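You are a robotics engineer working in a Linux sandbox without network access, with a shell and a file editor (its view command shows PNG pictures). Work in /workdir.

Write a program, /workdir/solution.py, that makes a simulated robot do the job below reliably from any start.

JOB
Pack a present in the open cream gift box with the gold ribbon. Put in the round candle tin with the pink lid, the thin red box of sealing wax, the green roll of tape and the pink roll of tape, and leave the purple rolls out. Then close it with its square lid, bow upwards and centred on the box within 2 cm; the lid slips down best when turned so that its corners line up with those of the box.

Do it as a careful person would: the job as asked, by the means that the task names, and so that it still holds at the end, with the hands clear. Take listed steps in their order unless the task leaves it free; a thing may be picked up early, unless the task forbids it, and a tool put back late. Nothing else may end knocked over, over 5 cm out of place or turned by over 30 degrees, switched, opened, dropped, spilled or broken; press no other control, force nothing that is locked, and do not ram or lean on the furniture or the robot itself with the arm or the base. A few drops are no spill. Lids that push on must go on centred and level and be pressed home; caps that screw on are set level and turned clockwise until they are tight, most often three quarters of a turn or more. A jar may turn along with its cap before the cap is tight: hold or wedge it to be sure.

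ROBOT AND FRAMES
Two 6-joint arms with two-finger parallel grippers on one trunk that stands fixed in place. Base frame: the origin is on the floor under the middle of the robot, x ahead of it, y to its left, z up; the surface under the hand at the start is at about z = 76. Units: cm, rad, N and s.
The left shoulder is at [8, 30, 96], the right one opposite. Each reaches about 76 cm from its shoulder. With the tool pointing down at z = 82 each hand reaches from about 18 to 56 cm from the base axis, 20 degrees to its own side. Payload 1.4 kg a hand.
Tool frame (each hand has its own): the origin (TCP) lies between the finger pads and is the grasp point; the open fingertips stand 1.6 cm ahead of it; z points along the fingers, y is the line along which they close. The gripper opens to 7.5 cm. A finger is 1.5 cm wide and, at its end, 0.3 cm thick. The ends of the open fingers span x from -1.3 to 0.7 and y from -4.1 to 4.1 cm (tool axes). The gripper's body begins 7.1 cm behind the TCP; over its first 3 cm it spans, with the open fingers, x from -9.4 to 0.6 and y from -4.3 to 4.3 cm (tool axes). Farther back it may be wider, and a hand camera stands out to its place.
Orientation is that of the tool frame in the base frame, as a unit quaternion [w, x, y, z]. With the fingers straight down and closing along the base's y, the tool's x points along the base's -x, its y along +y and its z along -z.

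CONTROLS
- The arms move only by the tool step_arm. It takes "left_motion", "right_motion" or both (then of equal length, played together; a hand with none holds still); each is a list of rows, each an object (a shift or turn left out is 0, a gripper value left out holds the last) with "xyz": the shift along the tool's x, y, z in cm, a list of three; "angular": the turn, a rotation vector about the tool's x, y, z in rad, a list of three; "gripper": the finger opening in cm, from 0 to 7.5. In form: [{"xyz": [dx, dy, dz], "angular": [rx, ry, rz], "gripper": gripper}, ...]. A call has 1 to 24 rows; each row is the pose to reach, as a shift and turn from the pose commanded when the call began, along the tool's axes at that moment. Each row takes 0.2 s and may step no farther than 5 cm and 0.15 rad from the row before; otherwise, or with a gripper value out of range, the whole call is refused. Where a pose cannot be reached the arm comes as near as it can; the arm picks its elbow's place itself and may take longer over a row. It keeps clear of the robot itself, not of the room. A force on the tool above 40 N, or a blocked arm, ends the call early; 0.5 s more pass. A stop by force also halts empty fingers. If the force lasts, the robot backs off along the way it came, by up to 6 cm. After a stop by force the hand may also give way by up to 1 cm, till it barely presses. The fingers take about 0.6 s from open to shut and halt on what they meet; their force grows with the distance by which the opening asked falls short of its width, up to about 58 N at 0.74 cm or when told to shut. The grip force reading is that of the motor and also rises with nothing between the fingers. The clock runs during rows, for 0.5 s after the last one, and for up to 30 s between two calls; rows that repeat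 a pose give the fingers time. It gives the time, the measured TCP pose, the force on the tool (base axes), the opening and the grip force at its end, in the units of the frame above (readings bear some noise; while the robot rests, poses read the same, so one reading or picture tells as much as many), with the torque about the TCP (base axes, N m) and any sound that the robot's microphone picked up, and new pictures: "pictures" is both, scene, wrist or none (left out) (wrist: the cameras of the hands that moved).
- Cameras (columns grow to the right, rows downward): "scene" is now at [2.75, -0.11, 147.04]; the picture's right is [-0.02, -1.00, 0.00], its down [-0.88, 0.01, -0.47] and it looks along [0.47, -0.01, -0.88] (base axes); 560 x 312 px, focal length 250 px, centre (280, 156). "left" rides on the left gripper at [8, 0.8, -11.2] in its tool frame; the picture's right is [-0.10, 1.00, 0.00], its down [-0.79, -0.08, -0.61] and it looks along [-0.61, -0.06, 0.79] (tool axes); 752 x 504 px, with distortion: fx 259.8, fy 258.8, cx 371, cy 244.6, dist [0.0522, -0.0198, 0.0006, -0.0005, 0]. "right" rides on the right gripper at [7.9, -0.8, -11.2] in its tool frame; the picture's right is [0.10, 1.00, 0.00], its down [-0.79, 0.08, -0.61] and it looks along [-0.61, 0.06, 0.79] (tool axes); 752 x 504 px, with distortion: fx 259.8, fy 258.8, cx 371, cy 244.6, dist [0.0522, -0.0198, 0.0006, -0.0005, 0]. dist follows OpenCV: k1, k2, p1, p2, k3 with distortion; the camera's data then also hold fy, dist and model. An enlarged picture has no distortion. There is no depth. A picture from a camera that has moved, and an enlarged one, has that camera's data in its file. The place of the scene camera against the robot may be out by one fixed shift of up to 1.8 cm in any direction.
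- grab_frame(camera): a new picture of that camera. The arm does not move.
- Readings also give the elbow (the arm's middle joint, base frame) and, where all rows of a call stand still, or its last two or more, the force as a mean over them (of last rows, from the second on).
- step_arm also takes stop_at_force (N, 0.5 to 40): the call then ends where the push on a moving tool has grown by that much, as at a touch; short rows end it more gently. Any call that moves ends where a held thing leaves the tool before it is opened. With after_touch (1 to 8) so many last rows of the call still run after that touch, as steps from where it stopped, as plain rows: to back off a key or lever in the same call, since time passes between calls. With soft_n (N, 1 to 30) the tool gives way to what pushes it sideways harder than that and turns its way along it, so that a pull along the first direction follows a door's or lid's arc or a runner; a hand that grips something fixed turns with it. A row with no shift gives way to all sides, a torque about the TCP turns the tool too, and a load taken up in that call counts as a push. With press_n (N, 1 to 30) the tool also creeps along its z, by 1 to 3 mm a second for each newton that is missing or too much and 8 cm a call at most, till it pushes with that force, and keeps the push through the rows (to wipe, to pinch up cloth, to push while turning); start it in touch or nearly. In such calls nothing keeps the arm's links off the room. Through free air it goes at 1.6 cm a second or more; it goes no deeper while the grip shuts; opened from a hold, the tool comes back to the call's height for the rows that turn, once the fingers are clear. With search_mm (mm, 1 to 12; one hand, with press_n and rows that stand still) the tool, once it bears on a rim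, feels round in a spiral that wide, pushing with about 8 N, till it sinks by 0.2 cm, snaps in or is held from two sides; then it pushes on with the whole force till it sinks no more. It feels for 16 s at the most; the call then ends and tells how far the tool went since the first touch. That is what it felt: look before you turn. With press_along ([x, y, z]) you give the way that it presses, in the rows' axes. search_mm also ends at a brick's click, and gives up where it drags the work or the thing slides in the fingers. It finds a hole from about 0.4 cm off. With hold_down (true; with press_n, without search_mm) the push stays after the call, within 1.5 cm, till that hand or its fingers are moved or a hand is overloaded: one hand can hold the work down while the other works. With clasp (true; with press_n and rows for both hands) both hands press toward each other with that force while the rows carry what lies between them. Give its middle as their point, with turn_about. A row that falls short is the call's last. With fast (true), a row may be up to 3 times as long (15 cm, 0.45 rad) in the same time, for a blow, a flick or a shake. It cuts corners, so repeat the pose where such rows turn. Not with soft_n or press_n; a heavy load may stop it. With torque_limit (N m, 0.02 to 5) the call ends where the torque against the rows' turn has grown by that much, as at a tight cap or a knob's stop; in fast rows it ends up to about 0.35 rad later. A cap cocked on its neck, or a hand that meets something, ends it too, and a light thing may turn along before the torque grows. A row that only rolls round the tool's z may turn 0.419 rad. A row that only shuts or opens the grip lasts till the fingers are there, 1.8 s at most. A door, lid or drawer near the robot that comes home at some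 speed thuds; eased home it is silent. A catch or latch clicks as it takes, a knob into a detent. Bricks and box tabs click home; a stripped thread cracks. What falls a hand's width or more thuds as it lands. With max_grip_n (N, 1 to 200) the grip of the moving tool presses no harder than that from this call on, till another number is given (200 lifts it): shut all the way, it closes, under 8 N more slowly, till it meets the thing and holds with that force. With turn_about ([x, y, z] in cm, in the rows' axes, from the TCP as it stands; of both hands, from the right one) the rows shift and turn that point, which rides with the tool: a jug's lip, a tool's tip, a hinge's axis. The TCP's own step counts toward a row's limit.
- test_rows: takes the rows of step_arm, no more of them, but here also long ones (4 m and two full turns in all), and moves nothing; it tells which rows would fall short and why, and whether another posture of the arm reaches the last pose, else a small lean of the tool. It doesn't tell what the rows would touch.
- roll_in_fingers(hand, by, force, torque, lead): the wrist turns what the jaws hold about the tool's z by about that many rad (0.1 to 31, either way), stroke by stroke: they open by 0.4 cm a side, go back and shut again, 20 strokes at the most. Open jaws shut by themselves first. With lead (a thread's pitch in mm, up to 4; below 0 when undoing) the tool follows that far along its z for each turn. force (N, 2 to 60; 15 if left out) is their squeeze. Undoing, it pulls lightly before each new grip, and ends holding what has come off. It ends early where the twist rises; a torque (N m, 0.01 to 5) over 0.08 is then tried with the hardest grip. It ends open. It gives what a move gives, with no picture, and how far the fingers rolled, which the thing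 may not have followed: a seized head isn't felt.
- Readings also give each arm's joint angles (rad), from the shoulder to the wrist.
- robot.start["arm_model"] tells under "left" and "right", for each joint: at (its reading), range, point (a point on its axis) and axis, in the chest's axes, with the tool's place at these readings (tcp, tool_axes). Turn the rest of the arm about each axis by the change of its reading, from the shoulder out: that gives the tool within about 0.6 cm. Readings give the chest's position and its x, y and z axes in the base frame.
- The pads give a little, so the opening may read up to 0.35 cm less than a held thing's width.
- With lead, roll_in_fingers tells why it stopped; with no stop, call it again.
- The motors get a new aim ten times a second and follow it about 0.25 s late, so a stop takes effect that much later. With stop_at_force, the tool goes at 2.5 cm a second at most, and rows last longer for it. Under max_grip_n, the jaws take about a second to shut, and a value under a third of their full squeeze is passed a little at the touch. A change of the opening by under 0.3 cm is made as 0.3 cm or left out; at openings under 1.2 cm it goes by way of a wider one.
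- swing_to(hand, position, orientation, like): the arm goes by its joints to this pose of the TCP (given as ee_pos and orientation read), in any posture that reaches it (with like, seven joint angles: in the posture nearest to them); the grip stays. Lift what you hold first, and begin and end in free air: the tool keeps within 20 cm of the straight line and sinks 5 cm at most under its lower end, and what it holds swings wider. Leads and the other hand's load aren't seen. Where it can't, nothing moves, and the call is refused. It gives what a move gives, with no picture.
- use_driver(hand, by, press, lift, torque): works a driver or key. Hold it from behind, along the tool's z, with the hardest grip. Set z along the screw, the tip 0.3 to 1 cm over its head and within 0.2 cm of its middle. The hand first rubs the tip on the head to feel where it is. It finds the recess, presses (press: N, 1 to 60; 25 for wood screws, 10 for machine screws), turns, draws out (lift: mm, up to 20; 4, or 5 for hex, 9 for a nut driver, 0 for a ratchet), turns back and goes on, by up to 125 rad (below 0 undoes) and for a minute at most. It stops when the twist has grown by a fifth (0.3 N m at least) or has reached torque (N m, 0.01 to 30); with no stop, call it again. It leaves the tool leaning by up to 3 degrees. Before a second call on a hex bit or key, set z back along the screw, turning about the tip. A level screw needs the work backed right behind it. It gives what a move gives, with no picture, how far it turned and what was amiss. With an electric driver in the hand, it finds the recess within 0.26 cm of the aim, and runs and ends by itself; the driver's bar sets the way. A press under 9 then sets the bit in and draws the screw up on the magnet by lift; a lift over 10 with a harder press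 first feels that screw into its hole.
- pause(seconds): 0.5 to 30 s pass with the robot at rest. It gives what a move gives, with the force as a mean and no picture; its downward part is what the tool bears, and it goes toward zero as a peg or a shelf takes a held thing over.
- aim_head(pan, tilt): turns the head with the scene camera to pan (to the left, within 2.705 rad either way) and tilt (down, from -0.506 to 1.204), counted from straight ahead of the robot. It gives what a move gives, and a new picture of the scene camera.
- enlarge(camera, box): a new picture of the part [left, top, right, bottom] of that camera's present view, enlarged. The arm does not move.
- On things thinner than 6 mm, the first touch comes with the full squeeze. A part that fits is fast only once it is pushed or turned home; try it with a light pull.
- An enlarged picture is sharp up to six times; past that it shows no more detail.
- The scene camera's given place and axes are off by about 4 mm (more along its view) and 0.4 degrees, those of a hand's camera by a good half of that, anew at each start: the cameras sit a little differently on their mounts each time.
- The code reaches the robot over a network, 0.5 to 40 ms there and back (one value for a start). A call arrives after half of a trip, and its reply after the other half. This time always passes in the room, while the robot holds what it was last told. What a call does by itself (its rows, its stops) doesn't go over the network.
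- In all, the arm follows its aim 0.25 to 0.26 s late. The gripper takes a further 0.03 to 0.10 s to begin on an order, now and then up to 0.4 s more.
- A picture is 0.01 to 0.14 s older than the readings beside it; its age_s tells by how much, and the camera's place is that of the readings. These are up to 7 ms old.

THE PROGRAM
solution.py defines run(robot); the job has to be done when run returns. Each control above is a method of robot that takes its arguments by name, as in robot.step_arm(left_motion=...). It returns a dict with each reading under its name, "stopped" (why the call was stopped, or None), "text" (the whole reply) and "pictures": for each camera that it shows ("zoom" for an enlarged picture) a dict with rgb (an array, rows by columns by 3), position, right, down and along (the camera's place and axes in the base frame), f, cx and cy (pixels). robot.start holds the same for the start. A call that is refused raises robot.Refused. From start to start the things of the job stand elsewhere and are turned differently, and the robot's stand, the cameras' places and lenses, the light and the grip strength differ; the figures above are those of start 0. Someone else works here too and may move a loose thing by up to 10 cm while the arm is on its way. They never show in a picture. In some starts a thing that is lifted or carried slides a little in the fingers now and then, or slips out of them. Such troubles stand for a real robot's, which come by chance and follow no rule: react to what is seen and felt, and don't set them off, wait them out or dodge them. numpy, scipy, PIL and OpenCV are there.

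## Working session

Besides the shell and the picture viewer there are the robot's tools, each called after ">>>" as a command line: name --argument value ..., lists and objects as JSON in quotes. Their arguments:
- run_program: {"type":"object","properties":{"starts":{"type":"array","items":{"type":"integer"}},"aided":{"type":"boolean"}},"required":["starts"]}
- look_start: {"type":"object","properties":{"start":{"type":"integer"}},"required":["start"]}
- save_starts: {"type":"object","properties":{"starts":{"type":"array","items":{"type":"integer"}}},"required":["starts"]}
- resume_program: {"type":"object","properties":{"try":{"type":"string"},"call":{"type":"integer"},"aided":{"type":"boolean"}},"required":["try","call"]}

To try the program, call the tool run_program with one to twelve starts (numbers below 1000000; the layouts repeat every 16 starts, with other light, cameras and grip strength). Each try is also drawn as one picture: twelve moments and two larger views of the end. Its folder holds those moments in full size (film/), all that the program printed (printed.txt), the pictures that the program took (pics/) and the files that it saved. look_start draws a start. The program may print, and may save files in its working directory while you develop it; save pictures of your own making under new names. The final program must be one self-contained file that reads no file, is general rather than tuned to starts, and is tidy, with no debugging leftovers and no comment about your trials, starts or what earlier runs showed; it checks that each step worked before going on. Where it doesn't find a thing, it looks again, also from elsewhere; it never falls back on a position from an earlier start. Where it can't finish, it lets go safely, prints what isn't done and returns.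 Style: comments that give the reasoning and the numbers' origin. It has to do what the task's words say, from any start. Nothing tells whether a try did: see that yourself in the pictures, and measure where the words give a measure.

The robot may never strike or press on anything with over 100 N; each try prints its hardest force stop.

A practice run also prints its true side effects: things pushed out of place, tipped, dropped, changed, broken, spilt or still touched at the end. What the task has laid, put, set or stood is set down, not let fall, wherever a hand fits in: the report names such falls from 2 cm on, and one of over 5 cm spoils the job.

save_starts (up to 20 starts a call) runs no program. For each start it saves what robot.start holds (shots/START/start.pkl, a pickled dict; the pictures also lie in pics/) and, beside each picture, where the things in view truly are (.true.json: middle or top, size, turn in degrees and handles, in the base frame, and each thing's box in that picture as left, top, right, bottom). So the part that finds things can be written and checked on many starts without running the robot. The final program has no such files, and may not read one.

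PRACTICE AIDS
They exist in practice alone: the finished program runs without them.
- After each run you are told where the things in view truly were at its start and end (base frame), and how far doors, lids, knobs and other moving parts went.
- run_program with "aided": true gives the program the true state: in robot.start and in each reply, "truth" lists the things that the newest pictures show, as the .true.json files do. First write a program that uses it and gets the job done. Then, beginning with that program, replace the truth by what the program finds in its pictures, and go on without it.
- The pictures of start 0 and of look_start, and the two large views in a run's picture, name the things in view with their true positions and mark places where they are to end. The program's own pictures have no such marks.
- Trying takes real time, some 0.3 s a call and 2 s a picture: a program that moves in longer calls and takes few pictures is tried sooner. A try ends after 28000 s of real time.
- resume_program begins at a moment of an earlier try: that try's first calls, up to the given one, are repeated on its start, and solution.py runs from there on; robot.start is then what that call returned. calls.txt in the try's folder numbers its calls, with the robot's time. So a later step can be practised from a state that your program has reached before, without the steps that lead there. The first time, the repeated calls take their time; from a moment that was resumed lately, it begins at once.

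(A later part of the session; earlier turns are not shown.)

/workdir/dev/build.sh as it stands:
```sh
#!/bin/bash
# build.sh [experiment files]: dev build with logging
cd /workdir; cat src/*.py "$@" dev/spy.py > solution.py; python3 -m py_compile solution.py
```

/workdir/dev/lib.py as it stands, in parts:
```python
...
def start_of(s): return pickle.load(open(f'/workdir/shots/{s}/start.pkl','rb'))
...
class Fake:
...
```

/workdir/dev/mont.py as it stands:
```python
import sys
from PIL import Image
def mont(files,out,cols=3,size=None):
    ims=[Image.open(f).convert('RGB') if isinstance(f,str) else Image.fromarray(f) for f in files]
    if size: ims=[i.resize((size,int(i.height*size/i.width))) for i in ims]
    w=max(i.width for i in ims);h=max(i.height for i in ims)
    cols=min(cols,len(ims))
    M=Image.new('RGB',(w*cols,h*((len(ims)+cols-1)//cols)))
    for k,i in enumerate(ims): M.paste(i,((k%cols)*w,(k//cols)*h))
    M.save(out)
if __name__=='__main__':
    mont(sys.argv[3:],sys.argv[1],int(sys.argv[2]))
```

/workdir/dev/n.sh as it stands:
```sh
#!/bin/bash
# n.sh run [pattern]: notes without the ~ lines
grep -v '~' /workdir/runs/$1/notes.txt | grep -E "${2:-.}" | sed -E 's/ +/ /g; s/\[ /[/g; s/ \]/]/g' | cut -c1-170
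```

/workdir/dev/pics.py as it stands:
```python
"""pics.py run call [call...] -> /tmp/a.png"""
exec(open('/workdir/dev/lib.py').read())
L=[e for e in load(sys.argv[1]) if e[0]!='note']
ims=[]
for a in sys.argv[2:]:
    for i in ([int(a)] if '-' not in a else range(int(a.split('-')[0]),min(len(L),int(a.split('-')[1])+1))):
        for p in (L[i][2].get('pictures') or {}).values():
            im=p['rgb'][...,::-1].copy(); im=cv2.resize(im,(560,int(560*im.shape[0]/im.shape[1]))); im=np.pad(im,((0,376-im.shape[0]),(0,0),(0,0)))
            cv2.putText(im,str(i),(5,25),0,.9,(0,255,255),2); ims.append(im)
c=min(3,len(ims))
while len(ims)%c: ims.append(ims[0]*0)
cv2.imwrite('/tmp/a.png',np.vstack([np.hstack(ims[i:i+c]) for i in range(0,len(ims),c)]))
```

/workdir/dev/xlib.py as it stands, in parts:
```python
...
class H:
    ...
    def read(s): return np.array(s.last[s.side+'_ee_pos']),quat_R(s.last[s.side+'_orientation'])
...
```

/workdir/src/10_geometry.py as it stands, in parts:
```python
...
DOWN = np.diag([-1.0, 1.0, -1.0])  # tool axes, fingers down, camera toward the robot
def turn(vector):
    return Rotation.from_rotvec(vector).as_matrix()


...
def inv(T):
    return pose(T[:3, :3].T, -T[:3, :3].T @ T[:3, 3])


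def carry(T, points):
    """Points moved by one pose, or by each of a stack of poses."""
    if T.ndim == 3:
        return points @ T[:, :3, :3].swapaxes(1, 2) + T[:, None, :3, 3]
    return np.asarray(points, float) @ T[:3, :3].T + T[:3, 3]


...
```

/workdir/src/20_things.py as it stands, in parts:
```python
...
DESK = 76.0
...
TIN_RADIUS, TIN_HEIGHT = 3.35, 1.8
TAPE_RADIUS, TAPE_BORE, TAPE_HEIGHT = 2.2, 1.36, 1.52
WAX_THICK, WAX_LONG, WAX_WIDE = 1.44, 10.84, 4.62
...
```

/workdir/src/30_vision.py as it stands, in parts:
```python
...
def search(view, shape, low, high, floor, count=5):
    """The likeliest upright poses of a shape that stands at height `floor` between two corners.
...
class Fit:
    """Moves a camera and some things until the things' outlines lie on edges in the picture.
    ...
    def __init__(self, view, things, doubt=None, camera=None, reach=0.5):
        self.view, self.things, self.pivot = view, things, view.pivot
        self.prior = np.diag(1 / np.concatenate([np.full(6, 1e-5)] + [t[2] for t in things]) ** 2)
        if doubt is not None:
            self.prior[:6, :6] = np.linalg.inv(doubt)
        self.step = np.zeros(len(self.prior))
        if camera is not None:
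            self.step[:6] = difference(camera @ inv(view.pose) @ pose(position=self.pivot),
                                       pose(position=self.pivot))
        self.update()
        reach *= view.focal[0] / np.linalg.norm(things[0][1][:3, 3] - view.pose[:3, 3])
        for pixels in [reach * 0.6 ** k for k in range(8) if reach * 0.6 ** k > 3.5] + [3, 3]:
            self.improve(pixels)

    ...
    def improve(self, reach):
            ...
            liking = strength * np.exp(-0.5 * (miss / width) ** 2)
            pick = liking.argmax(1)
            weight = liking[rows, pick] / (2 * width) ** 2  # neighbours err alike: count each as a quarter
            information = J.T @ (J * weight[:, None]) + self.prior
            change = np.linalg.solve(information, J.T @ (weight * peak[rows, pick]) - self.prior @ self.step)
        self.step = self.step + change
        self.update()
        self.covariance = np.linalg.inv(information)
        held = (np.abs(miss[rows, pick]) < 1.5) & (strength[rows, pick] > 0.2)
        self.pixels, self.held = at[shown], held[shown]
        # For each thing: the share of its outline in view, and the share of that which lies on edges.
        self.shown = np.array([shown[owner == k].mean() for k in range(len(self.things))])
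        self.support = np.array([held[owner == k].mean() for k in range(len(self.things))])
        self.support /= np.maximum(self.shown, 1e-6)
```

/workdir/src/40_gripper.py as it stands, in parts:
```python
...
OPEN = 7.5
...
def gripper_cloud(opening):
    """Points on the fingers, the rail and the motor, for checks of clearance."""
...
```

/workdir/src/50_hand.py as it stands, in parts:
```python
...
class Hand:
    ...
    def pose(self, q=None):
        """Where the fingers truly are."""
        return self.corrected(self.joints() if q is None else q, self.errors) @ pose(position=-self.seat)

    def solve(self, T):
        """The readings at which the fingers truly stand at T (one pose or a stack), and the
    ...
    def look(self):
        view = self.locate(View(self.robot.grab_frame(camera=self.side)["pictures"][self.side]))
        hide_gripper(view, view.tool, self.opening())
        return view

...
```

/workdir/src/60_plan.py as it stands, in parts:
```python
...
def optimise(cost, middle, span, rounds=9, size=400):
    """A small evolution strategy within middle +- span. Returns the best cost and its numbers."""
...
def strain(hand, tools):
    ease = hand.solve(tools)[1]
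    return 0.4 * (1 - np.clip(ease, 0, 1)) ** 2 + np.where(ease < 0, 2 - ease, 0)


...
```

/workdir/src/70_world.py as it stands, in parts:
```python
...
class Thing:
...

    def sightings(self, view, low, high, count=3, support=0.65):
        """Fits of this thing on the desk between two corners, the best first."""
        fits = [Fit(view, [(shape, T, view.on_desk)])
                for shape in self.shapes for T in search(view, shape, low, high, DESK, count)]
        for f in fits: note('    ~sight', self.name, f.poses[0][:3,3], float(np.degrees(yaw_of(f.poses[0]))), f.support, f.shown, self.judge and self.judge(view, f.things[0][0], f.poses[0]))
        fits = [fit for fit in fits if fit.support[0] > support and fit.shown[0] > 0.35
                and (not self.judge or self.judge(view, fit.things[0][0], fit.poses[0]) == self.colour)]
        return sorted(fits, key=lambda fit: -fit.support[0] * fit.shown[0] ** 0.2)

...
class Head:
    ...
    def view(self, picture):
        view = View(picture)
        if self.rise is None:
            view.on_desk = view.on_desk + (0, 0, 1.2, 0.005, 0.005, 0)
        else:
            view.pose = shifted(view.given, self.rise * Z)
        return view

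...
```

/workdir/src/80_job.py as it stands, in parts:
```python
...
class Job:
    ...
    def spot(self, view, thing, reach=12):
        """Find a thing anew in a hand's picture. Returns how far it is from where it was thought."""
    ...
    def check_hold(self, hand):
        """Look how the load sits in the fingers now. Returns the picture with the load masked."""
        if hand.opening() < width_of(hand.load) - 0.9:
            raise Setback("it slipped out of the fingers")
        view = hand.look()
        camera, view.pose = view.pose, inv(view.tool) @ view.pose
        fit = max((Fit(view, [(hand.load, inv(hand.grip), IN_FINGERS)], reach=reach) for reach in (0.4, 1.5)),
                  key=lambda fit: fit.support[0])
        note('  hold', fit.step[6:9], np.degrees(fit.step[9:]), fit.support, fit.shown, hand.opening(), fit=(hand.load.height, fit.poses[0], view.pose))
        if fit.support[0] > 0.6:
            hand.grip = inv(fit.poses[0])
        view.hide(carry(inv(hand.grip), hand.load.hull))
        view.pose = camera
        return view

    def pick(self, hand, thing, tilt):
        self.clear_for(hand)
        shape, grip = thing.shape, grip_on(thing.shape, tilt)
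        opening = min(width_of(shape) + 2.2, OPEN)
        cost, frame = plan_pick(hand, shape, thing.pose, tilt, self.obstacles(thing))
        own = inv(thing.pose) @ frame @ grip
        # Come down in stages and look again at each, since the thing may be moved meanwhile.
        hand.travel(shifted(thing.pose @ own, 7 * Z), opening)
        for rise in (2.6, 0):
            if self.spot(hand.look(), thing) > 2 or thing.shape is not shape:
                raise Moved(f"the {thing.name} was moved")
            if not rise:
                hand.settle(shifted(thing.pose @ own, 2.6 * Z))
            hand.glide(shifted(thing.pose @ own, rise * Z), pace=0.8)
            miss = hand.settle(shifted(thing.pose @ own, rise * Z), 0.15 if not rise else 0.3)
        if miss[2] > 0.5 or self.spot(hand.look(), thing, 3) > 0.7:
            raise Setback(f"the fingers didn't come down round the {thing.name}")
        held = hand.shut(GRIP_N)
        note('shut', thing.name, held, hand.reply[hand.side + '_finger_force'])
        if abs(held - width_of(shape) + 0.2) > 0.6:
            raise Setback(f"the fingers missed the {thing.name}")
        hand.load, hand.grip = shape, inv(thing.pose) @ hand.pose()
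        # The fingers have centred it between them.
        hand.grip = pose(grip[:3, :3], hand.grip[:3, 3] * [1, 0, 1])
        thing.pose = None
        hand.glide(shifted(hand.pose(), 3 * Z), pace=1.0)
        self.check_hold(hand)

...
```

View /tmp/a.png

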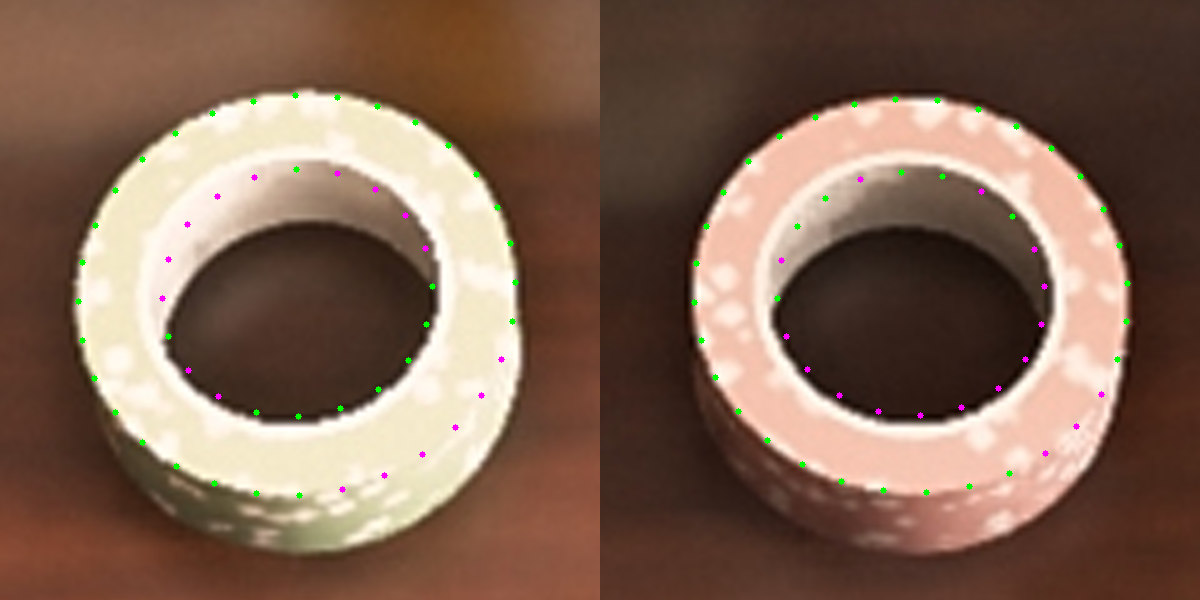

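```bash
cd /workdir && python3 - <<'E'
import re
def sub(f,a,b):
    s=open(f).read(); assert s.count(a)==1,(f,a,s.count(a)); open(f,'w').write(s.replace(a,b))
sub('src/20_things.py','2.2, 1.36, 1.52','2.2, 1.44, 1.52')
sub('src/30_vision.py','''        reach *= view.focal[0] / np.linalg.norm(things[0][1][:3, 3] - view.pose[:3, 3])
''','''        scale = view.focal[0] / np.linalg.norm(things[0][1][:3, 3] - view.pose[:3, 3])  # pixels per cm
        reach, self.tolerance = reach * scale, np.clip(0.1 * scale, 1.5, 2.5)
''')
sub('src/30_vision.py','(np.abs(miss[rows, pick]) < 1.5)','(np.abs(miss[rows, pick]) < self.tolerance)')
sub('src/70_world.py','''    def sightings(self, view, low, high, count=3, support=0.65):
        """Fits of this thing on the desk between two corners, the best first."""
        fits = [Fit(view, [(shape, T, view.on_desk)])
                for shape in self.shapes for T in search(view, shape, low, high, DESK, count)]
''','''    def sightings(self, view, low, high, count=3, support=0.65):
        """Fits of this thing on the desk between two corners, the best first."""
        guesses = [(shape, T) for shape in self.shapes for T in search(view, shape, low, high, DESK, count)]
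        if self.pose is not None and np.all((low < self.pose[:2, 3]) & (self.pose[:2, 3] < high)):
            guesses.append((self.shape, self.pose))
        fits = [Fit(view, [(shape, T, view.on_desk)]) for shape, T in guesses]
''')
sub('src/80_job.py','''        if miss[2] > 0.5 or self.spot(hand.look(), thing, 3) > 0.7:
''','''        if miss[2] > 0.5:
''')
sub('src/80_job.py','''        if fit.support[0] > 0.6:
            hand.grip''','''        # Seen at so flat an angle, the fit is good to about 0.2 cm: less than that is no slide.
        if fit.support[0] > 0.6 and np.linalg.norm(fit.step[6:] * [1, 1, 1, 6, 6, 6]) > 0.45:
            hand.grip''')
E
dev/build.sh
```

```text
(no output)
```

>>> run_program --starts '[0]' --aided true

```text
start 0: the program ran to its end; ended at 230 s after 189 calls; force stops 0; side effects: none; picture: runs/012_start0/film.png
truly, at the start (base frame, cm): rose candle tin middle [55.0, 18.0, 76.8], turned -90.0 degrees; gift box middle [48.4, 0.8, 80.8], turned -90.0 degrees; sealing wax box middle [38.1, 16.7, 78.3], turned 61.0 degrees; washi tape roll middle [34.9, 1.8, 76.7], turned 8.0 degrees; washi tape roll middle [35.5, -7.0, 76.7], turned -22.0 degrees; box lid middle [42.1, -20.1, 78.6], turned -159.0 degrees; polishing block middle [50.0, 40.0, 78.6], turned -90.0 degrees; rose tin lid middle [55.0, 18.0, 77.4], turned -90.0 degrees; eraser middle [58.5, 32.5, 76.6], turned -20.0 degrees; sticker pack middle [59.6, -20.5, 81.7], turned -90.0 degrees; card drawer middle [48.0, 28.3, 65.9], slid to 0.0 (shut 0.0, open 30.0); polish tin lid middle [50.0, 49.5, 78.3], turned -90.0 degrees; tape drawer middle [48.0, -26.0, 65.9], slid to 0.0 (shut 0.0, open 30.0); beeswax polish tin middle [50.0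, 49.5, 77.3], turned -90.0 degrees; sticker pack middle [62.4, -20.0, 81.9], turned -90.0 degrees; kraft card middle [60.0, -42.0, 76.0], turned -93.0 degrees
truly, at the end (base frame, cm): rose candle tin middle [50.9, 2.5, 77.2], turned -173.0 degrees; gift box middle [48.6, 0.2, 80.8], turned -86.0 degrees; sealing wax box middle [49.4, -2.3, 78.7], turned 60.0 degrees; washi tape roll middle [50.1, 3.2, 80.5], turned 41.0 degrees; box lid middle [48.5, 0.2, 85.7], turned -176.0 degrees; polishing block middle [50.0, 40.0, 78.6], turned -90.0 degrees; polish tin lid middle [50.0, 49.5, 78.3], turned -90.0 degrees; beeswax polish tin middle [50.0, 49.5, 77.3], turned -90.0 degrees; duster middle [53.5, 62.5, 80.6], turned 0.0 degrees; eraser middle [58.5, 32.5, 76.6], turned -20.0 degrees; wooden rubber stamp middle [59.0, -55.0, 79.9], turned -90.0 degrees; kraft card middle [60.0, -42.0, 76.0], turned -93.0 degrees; card drawer middle [48.0, 28.3, 65.9], slid to 0.0 (shut 0.0, open 30.0); tester pad middle [63.8, 42.0, 76.3], turned -86.0 degrees; tape drawer middle [48.0, -26.0, 65.9], slid to 0.0 (shut 0.0, open 30.0); sticker pack middle [59.6, -20.5, 81.7], turned -90.0 degrees
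truly, parts that move: card drawer slides from 0 (shut) to 300 (open) mm: 0 at the start, 0 to 0 on the way, 0 at the end; tape drawer slides from 0 (shut) to 300 (open) mm: 0 at the start, 0 to 0 on the way, 0 at the end; bow notebook cover turns from 0 (shut) to 180 (open) degrees: -0 at the start, -0 to -0 on the way, -0 at the end
```

```bash
cd /workdir && dev/n.sh 012_start0 | grep -v -E 'settle|cal |survey' ; ls runs/012_start0
```

```text
[10] rise [77.04 77.21]
[20] seat [0.04 0.07 0.3] [0.81 0.3 0.56 4.03 3.64 0.62 -13.16 14.04 9.22 -0.15 0.48 0.01 174.03 179.42 -25.98 -0.05 -0.38 0.11]
[31] seat [0.02 0. -0.02] [-0.42 0.24 0.3 -0.77 2.88 -0.91 -19.81 19.11 -27.14 0.19 -0.1 0.01 27.12 98.89 -19.34 0.17 -0.21 -0.07]
[31] PACK candle tin left 20. 0.01
[33] spot candle tin [55.75 20.06 75.94] [-0.22 0.38 -0.06] 0.44 [1.] [1.]
[35] spot candle tin [55.69 20.04 75.99] [-0.06 -0.02 0.05] 0.06 [1.] [1.]
[37] shut candle tin 6.61 16.6
[39] hold [-0.01 0.01 0.03] [-0.4 -1.51 0.13] [1.] [0.69] 6.61
[39] plan 0.13 [2.12 2.08 1.64] [-0.7 0.35 9.67]
[41] hold [-0.16 -0.04 0.25] [2.02 -0.99 -0.7] [0.97] [0.69] 6.61
[41] spot gift box [49.11 2.14 76.03] [-0.19 -0.28 0.03] 0.38 [0.75] [0.63]
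[43] hold [-0.13 -0.03 0.2] [2.06 -0.64 -0.73] [0.97] [0.69] 6.61
[43] spot gift box [49.17 2.15 76.] [0.06 0.01 -0.02] 0.08 [0.79] [0.73]
[49] release [2.06 2. 1.57] 6.61
[55] PACK sealing wax left 30. 0.28
[57] spot sealing wax [38.89 18.4 75.92] [-0.04 0.09 -0.08] 0.11 [1.] [1.]
[59] spot sealing wax [38.86 18.37 75.89] [-0.03 -0.03 -0.02] 0.05 [1.] [1.]
[64] shut sealing wax 1.37 17.5
[66] hold [0.08 -0.01 0.04] [-0.55 -3.62 -0.02] [0.33] [0.48] 1.37
[66] plan 0.32 [-2.4 -0.03 0.71] [0.41 0.11 9.92]
[68] hold [0.12 -0.01 0.02] [-1.17 -4.53 -0.87] [0.48] [0.48] 1.37
[68] spot gift box [49.29 2.19 75.97] [0.12 0.04 -0.03] 0.13 [0.89] [0.73]
[70] hold [-0.1 -0.01 -0.05] [-0.33 4.44 -0.04] [0.7] [0.36] 1.37
[70] spot gift box [49.27 2.16 76.01] [-0.02 -0.03 0.04] 0.05 [0.85] [0.6]
[70] plan 0.26 [-0.45 -2.19 0.42] [0.76 2.06 10.16]
[72] hold [-0.19 0. 0.03] [-0.03 -1.51 -0.13] [0.8] [0.36] 1.37
[72] spot gift box [49.32 2.38 76.03] [0.05 0.22 0.02] 0.29 [0.9] [0.74]
[75] hold [-0.04 -0.01 -0.39] [-0.18 -1.69 0.36] [0.8] [0.36] 1.37
[75] spot gift box [49.43 2.6 76.1] [0.11 0.21 0.07] 0.28 [0.89] [0.63]
[89] release [0.25 -2.49 1.02] 1.37
[95] PACK green tape right 30. 0.19
[98] spot green tape [35.68 3.47 76.07] [-0.06 0.01 0.07] 0.06 [0.83] [1.]
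[100] spot green tape [35.83 3.32 76.06] [0.15 -0.15 -0.01] 0.21 [0.83] [1.]
[105] shut green tape 4.24 16.4
[107] hold [0.03 -0.01 -0.06] [0.2 -0.13 -0.12] [0.49] [0.75] 4.2
[107] plan 0.14 [1.15 2.32 2.07] [-0.52 -0.13 8.48]
[109] hold [0.17 0. 0.] [0.3 7.56 -0.23] [0.64] [0.75] 4.14
[109] spot gift box [49.47 1.77 76.01] [0.05 -0.83 -0.1] 1.18 [1.] [0.64]
[111] hold [0.01 0.01 -0.05] [0.04 0.61 -0.03] [0.51] [0.75] 4.14
[111] spot gift box [49.48 1.8 76.06] [0. 0.03 0.06] 0.03 [0.99] [0.57]
[111] plan 0.14 [1.65 2.72 2.21] [-0.14 -0.13 8.48]
[113] hold [0.01 0.01 -0.05] [0.02 0.59 -0.02] [0.49] [0.75] 4.14
[113] spot gift box [49.49 1.78 76.06] [0.01 -0.01 -0.01] 0.02 [1.] [0.62]
[117] hold [0.02 0.01 -0.05] [0. 0.59 -0.] [0.49] [0.75] 4.14
[117] spot gift box [49.33 1.98 76.14] [-0.16 0.19 0.08] 0.26 [0.96] [0.48]
[121] release [1.75 2.76 2.3] 4.14
[127] PACK pink tape right 40. 0.09
[129] spot pink tape [36.22 -5.46 76.08] [-0.12 -0.15 0.08] 0.19 [0.85] [1.]
[131] spot pink tape [36.19 -5.55 76.09] [-0.02 -0.09 0.01] 0.1 [0.81] [1.]
[136] shut pink tape 4.12 17.4
[138] hold [-0.08 -0. -0.11] [0.11 0.37 -0.09] [0.54] [0.75] 4.12
[138] plan 0.09 [1.53 2.63 3.67] [0.35 -0.07 6.96]
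[140] hold [0.07 0. -0.12] [-0.14 -3.52 0.1] [0.44] [0.75] 4.12
[140] spot gift box [49.47 1.76 76.06] [0.14 -0.22 -0.08] 0.27 [0.96] [0.61]
[144] hold [0.12 0. -0.02] [-0.01 -0.68 0.01] [0.54] [0.75] 4.12
[144] spot gift box [49.39 2. 76.21] [-0.09 0.24 0.16] 0.27 [0.95] [0.51]
[151] release [1.62 2.6 3.67] 4.12
[157] CLOSE right 30. 0.07
[159] spot gift box [49.6 1.89 76.08] [0.22 -0.1 -0.13] 0.29 [0.99] [0.83]
[161] spot lid [42.76 -18.62 76.02] [-0.15 -0.24 0.02] 0.3 [0.99] [0.79]
[163] spot lid [42.84 -18.61 75.99] [0.08 0.02 -0.03] 0.08 [0.9] [0.9]
[170] shut lid 1.56 18.
[172] hold [0.21 -0.03 -0.13] [0.32 0.25 0.23] [0.83] [0.91] 1.56
[174] hold [0.26 -0.04 -0.18] [0.32 0.12 0.23] [0.72] [0.91] 1.56
[179] hold [0.18 -0.05 -0.12] [0.52 -0.27 -0.17] [0.69] [0.91] 1.56
[182] hold [0.18 -0.06 -0.12] [0.48 -0.28 -0.14] [0.69] [0.91] 1.56
[185] hold [0.19 -0.05 -0.13] [0.36 -0.08 -0.14] [0.69] [0.91] 1.56
calls.txt
film
film.png
log.pkl
notes.txt
pics
printed.txt
solution.py
```

View /workdir/runs/012_start0/film.png

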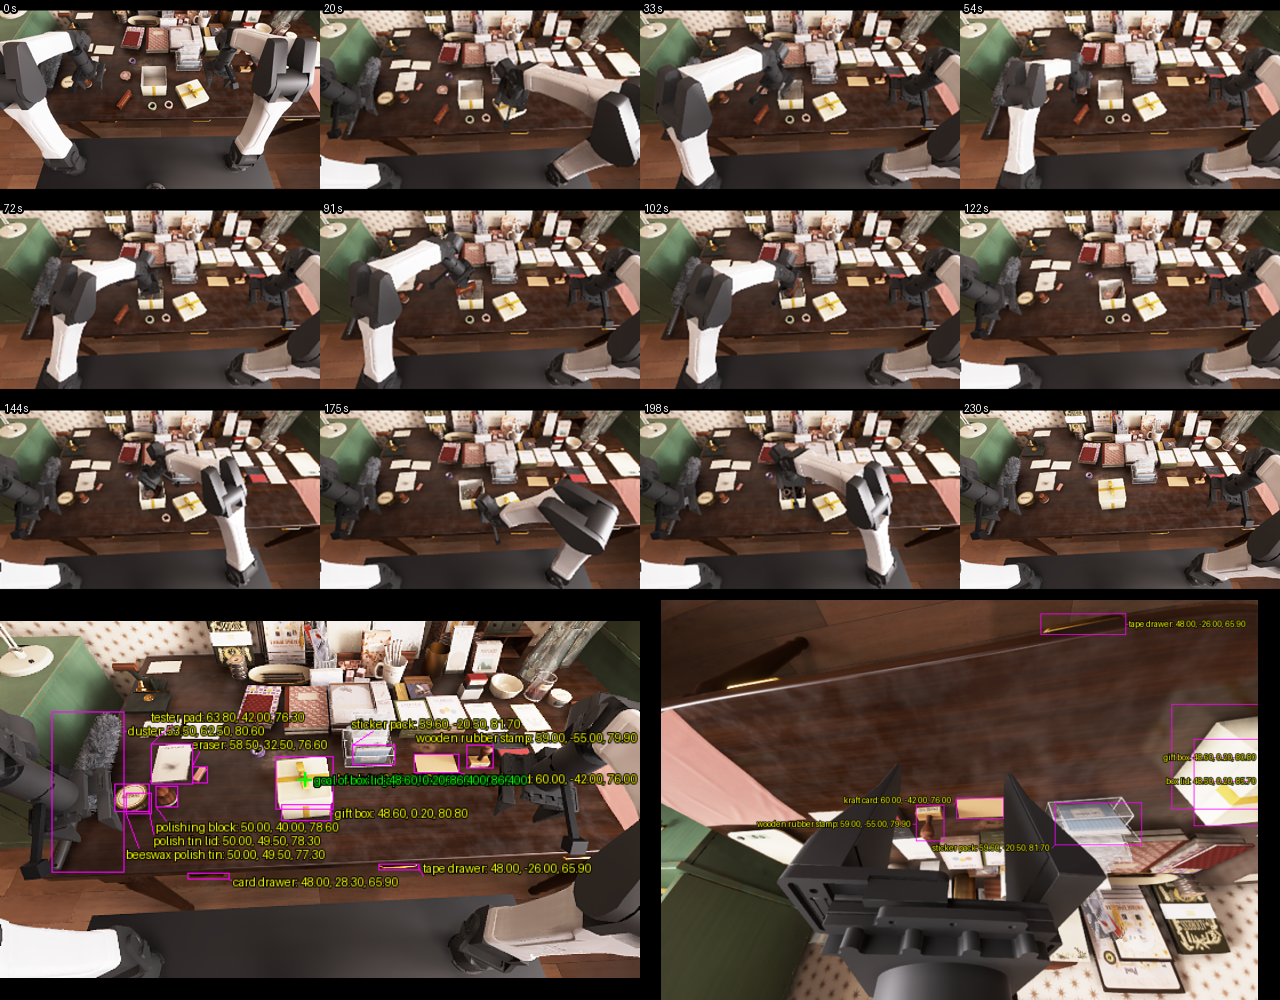

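```bash
cd /workdir && dev/n.sh 012_start0 | awk -F'[][]' '($2>=62 && $2<=94) || $2>=164' | grep -E 'settle|release'; python3 dev/pics.py 012_start0 66-94 172-187; ls runs/012_start0/film
```

```text
[62] settle 3 [0.1 -0.01 0.07] [-0.12 -0.27 0.04]
[63] settle 0 [0.01 -0.05 -0.08] [0.01 -0.31 -0.04]
[69] settle 0 [-0.03 -0.13 0.03] [-0.19 0.06 -0.19]
[74] settle 1 [-0.02 0. -0.03] [0.44 0.09 0.09]
[76] settle 0 [0.14 -0.14 -0.] [-0.02 -0.21 0.02]
[81] settle 4 [0.02 0.04 0.1] [-0.04 -0.23 0.02]
[83] settle 1 [-0. 0.03 -0.08] [0.07 -0.05 -0.22]
[89] settle 5 [0.6 -0.25 0.62] [-0.56 -1.47 0.27]
[89] release [0.25 -2.49 1.02] 1.37
[168] settle 5 [-0. 0.04 0.02] [-0.09 0.01 0.]
[169] settle 0 [0.09 -0.01 0.08] [-0.09 0.15 -0.12]
[175] settle 0 [0.05 0.02 0.04] [-0.15 -0.18 -0.15]
[178] settle 1 [0.07 -0.01 -0.03] [-0.07 -0.06 -0.01]
[181] settle 0 [0.04 -0.03 -0.06] [0.04 -0.16 0.01]
[184] settle 0 [0. -0.01 0.11] [0.16 -0.38 0.04]
00_0s.png
01_20s.png
02_33s.png
03_54s.png
04_72s.png
05_91s.png
06_102s.png
07_122s.png
08_144s.png
09_175s.png
10_198s.png
11_230s.png
```

View /tmp/a.png

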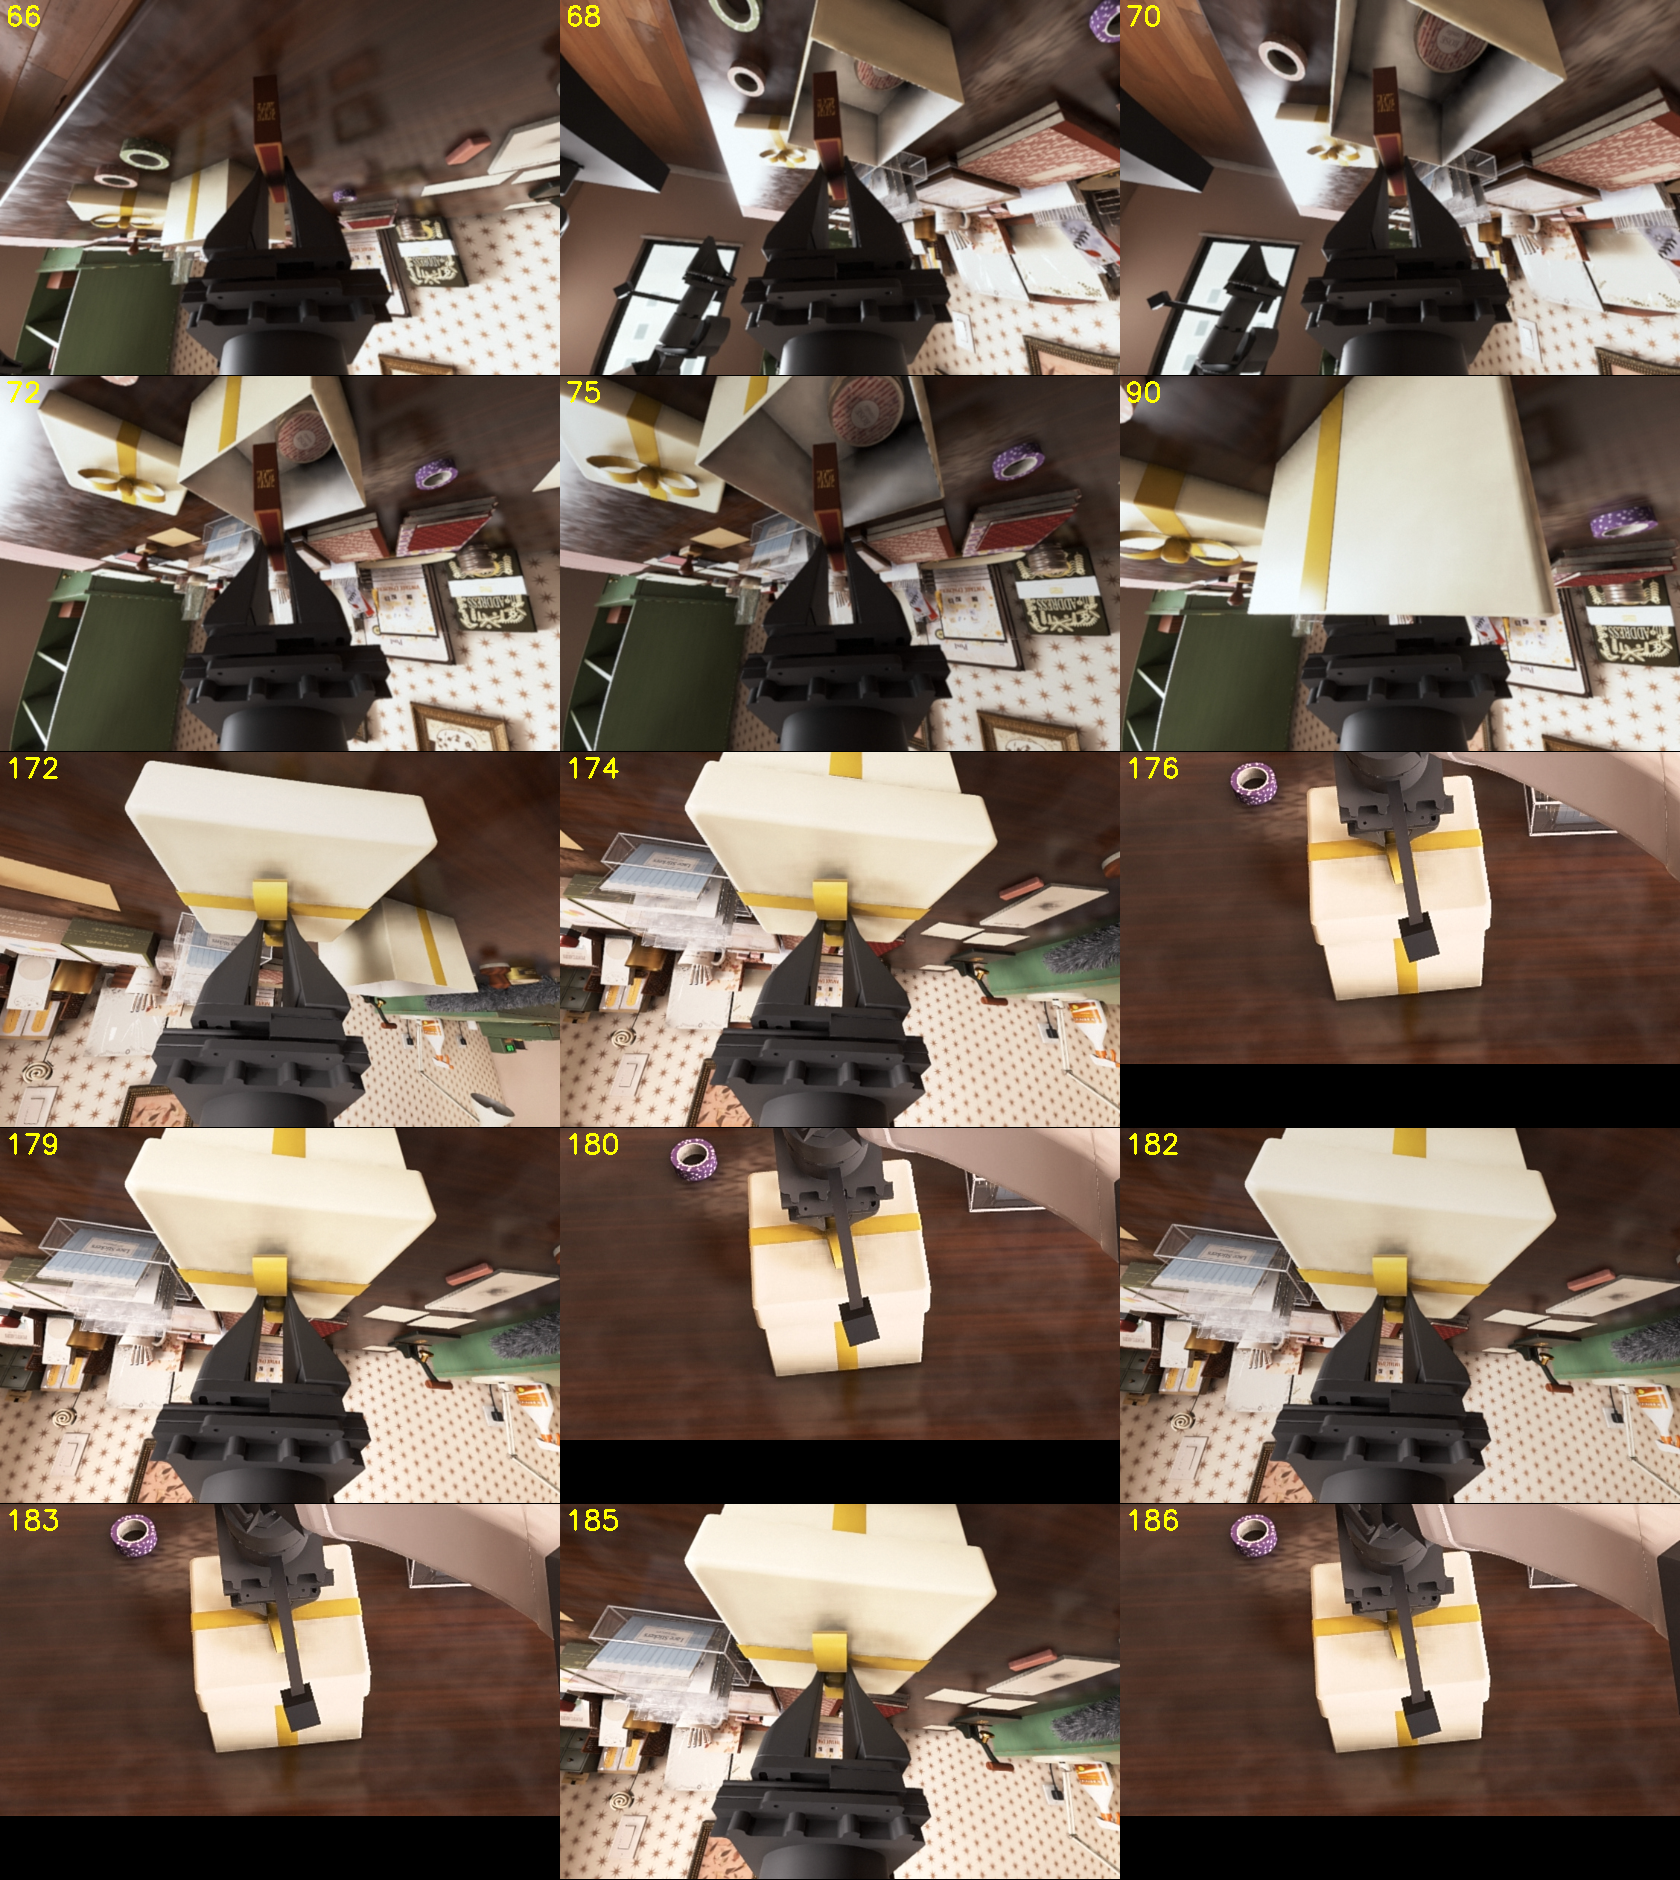

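```bash
cd /workdir && cat > dev/t2.py <<'E'
exec(open('/workdir/dev/lib.py').read())
import time
h=Hand(Fake(start_of(0)),'left'); print(h.chain.limits)
def plan_look(hand, target, height):
    def tools(trials):
        axes = turn(trials[:, :1] * Z) @ turn(trials[:, 1:2] * X) @ turn(-trials[:, 2:3] * Y) @ DOWN
        eye = target + np.c_[trials[:, 3:], np.full(len(trials), height)]
        return pose(axes, eye - axes @ hand.mount[:3, 3])
    def cost(trials):
        cameras = tools(trials) @ hand.mount
        x, y, z = np.einsum("nij,ni->jn", cameras[:, :3, :3], target - cameras[:, :3, 3])
        return strain(hand, tools(trials)) + 0.1 * np.hypot(*trials[:, 3:].T) + np.arctan2(x, z) ** 2 + 3 * (np.arctan2(y, z) + 0.3) ** 2
    c,b=optimise(cost, [0,0,0.2,0,0],[2.6,0.8,0.8,8,8])
    T=tools(b[None])[0]; C=T@hand.mount; l=carry(inv(C),target)
    return c,b,T[:3,3],np.degrees(np.arctan2(l[:2],l[2])),hand.solve(T)[1],carry(T,gripper_cloud(OPEN))[:,2].min()
for xy in [(40,0),(48,0),(55,-8),(60,0),(60,-10),(65,0)]:
    t=time.time(); print(xy,plan_look(h,np.array([*xy,76.]),28.),round(time.time()-t,2))
E
python3 dev/t2.py; python3 - <<'E'
from PIL import Image
im=Image.open('/workdir/runs/012_start0/film.png'); im.crop((240,740,540,840)).resize((1500,500),Image.LANCZOS).save('/tmp/a.png')
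E
```

```text
[[-2.58  3.02]
 [-1.54  2.06]
 [ 0.03  3.05]
 [-1.54  1.54]
 [ 0.03  3.11]
 [-2.06  2.06]]
(40, 0) (np.float64(0.00608388829022447), array([-2.6 ,  0.08, -0.37,  0.02,  0.02]), array([37.3 , -1.8 , 90.64]), array([ -2.34, -15.91]), np.float64(1.178349955470813), np.float64(88.6688454155538)) 0.01
(48, 0) (np.float64(0.011990045615737466), array([-2.6 ,  0.11, -0.37,  0.04,  0.01]), array([45.5 , -2.27, 90.67]), array([ -4.59, -16.05]), np.float64(1.0063772227562022), np.float64(88.5621449017628)) 0.01
(55, -8) (np.float64(0.5856230400313205), array([-2.6 ,  0.48, -0.34, -2.67,  3.85]), array([ 51.88, -10.68,  91.9 ]), array([-17.02, -17.38]), np.float64(0.7306261326710373), np.float64(88.56171757366148)) 0.01
(60, 0) (np.float64(0.43615222363160194), array([-2.6 ,  0.44, -0.35, -1.64,  1.19]), array([57.85, -4.82, 91.63]), array([-20.4, -17.2]), np.float64(0.48262452663822936), np.float64(88.41375225361672)) 0.01
(60, -10) (np.float64(0.9653149672760489), array([-2.6 ,  0.62, -0.31, -4.69,  7.02]), array([ 55.42, -11.05,  92.86]), array([-18.19, -18.82]), np.float64(0.7909355710700651), np.float64(89.16006458272437)) 0.01
(65, 0) (np.float64(0.7846083197468223), array([-2.58,  0.6 , -0.37, -3.87,  2.98]), array([61.89, -4.58, 92.53]), array([-24.38, -18.13]), np.float64(0.46600430610105736), np.float64(88.89344437262342)) 0.01
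```

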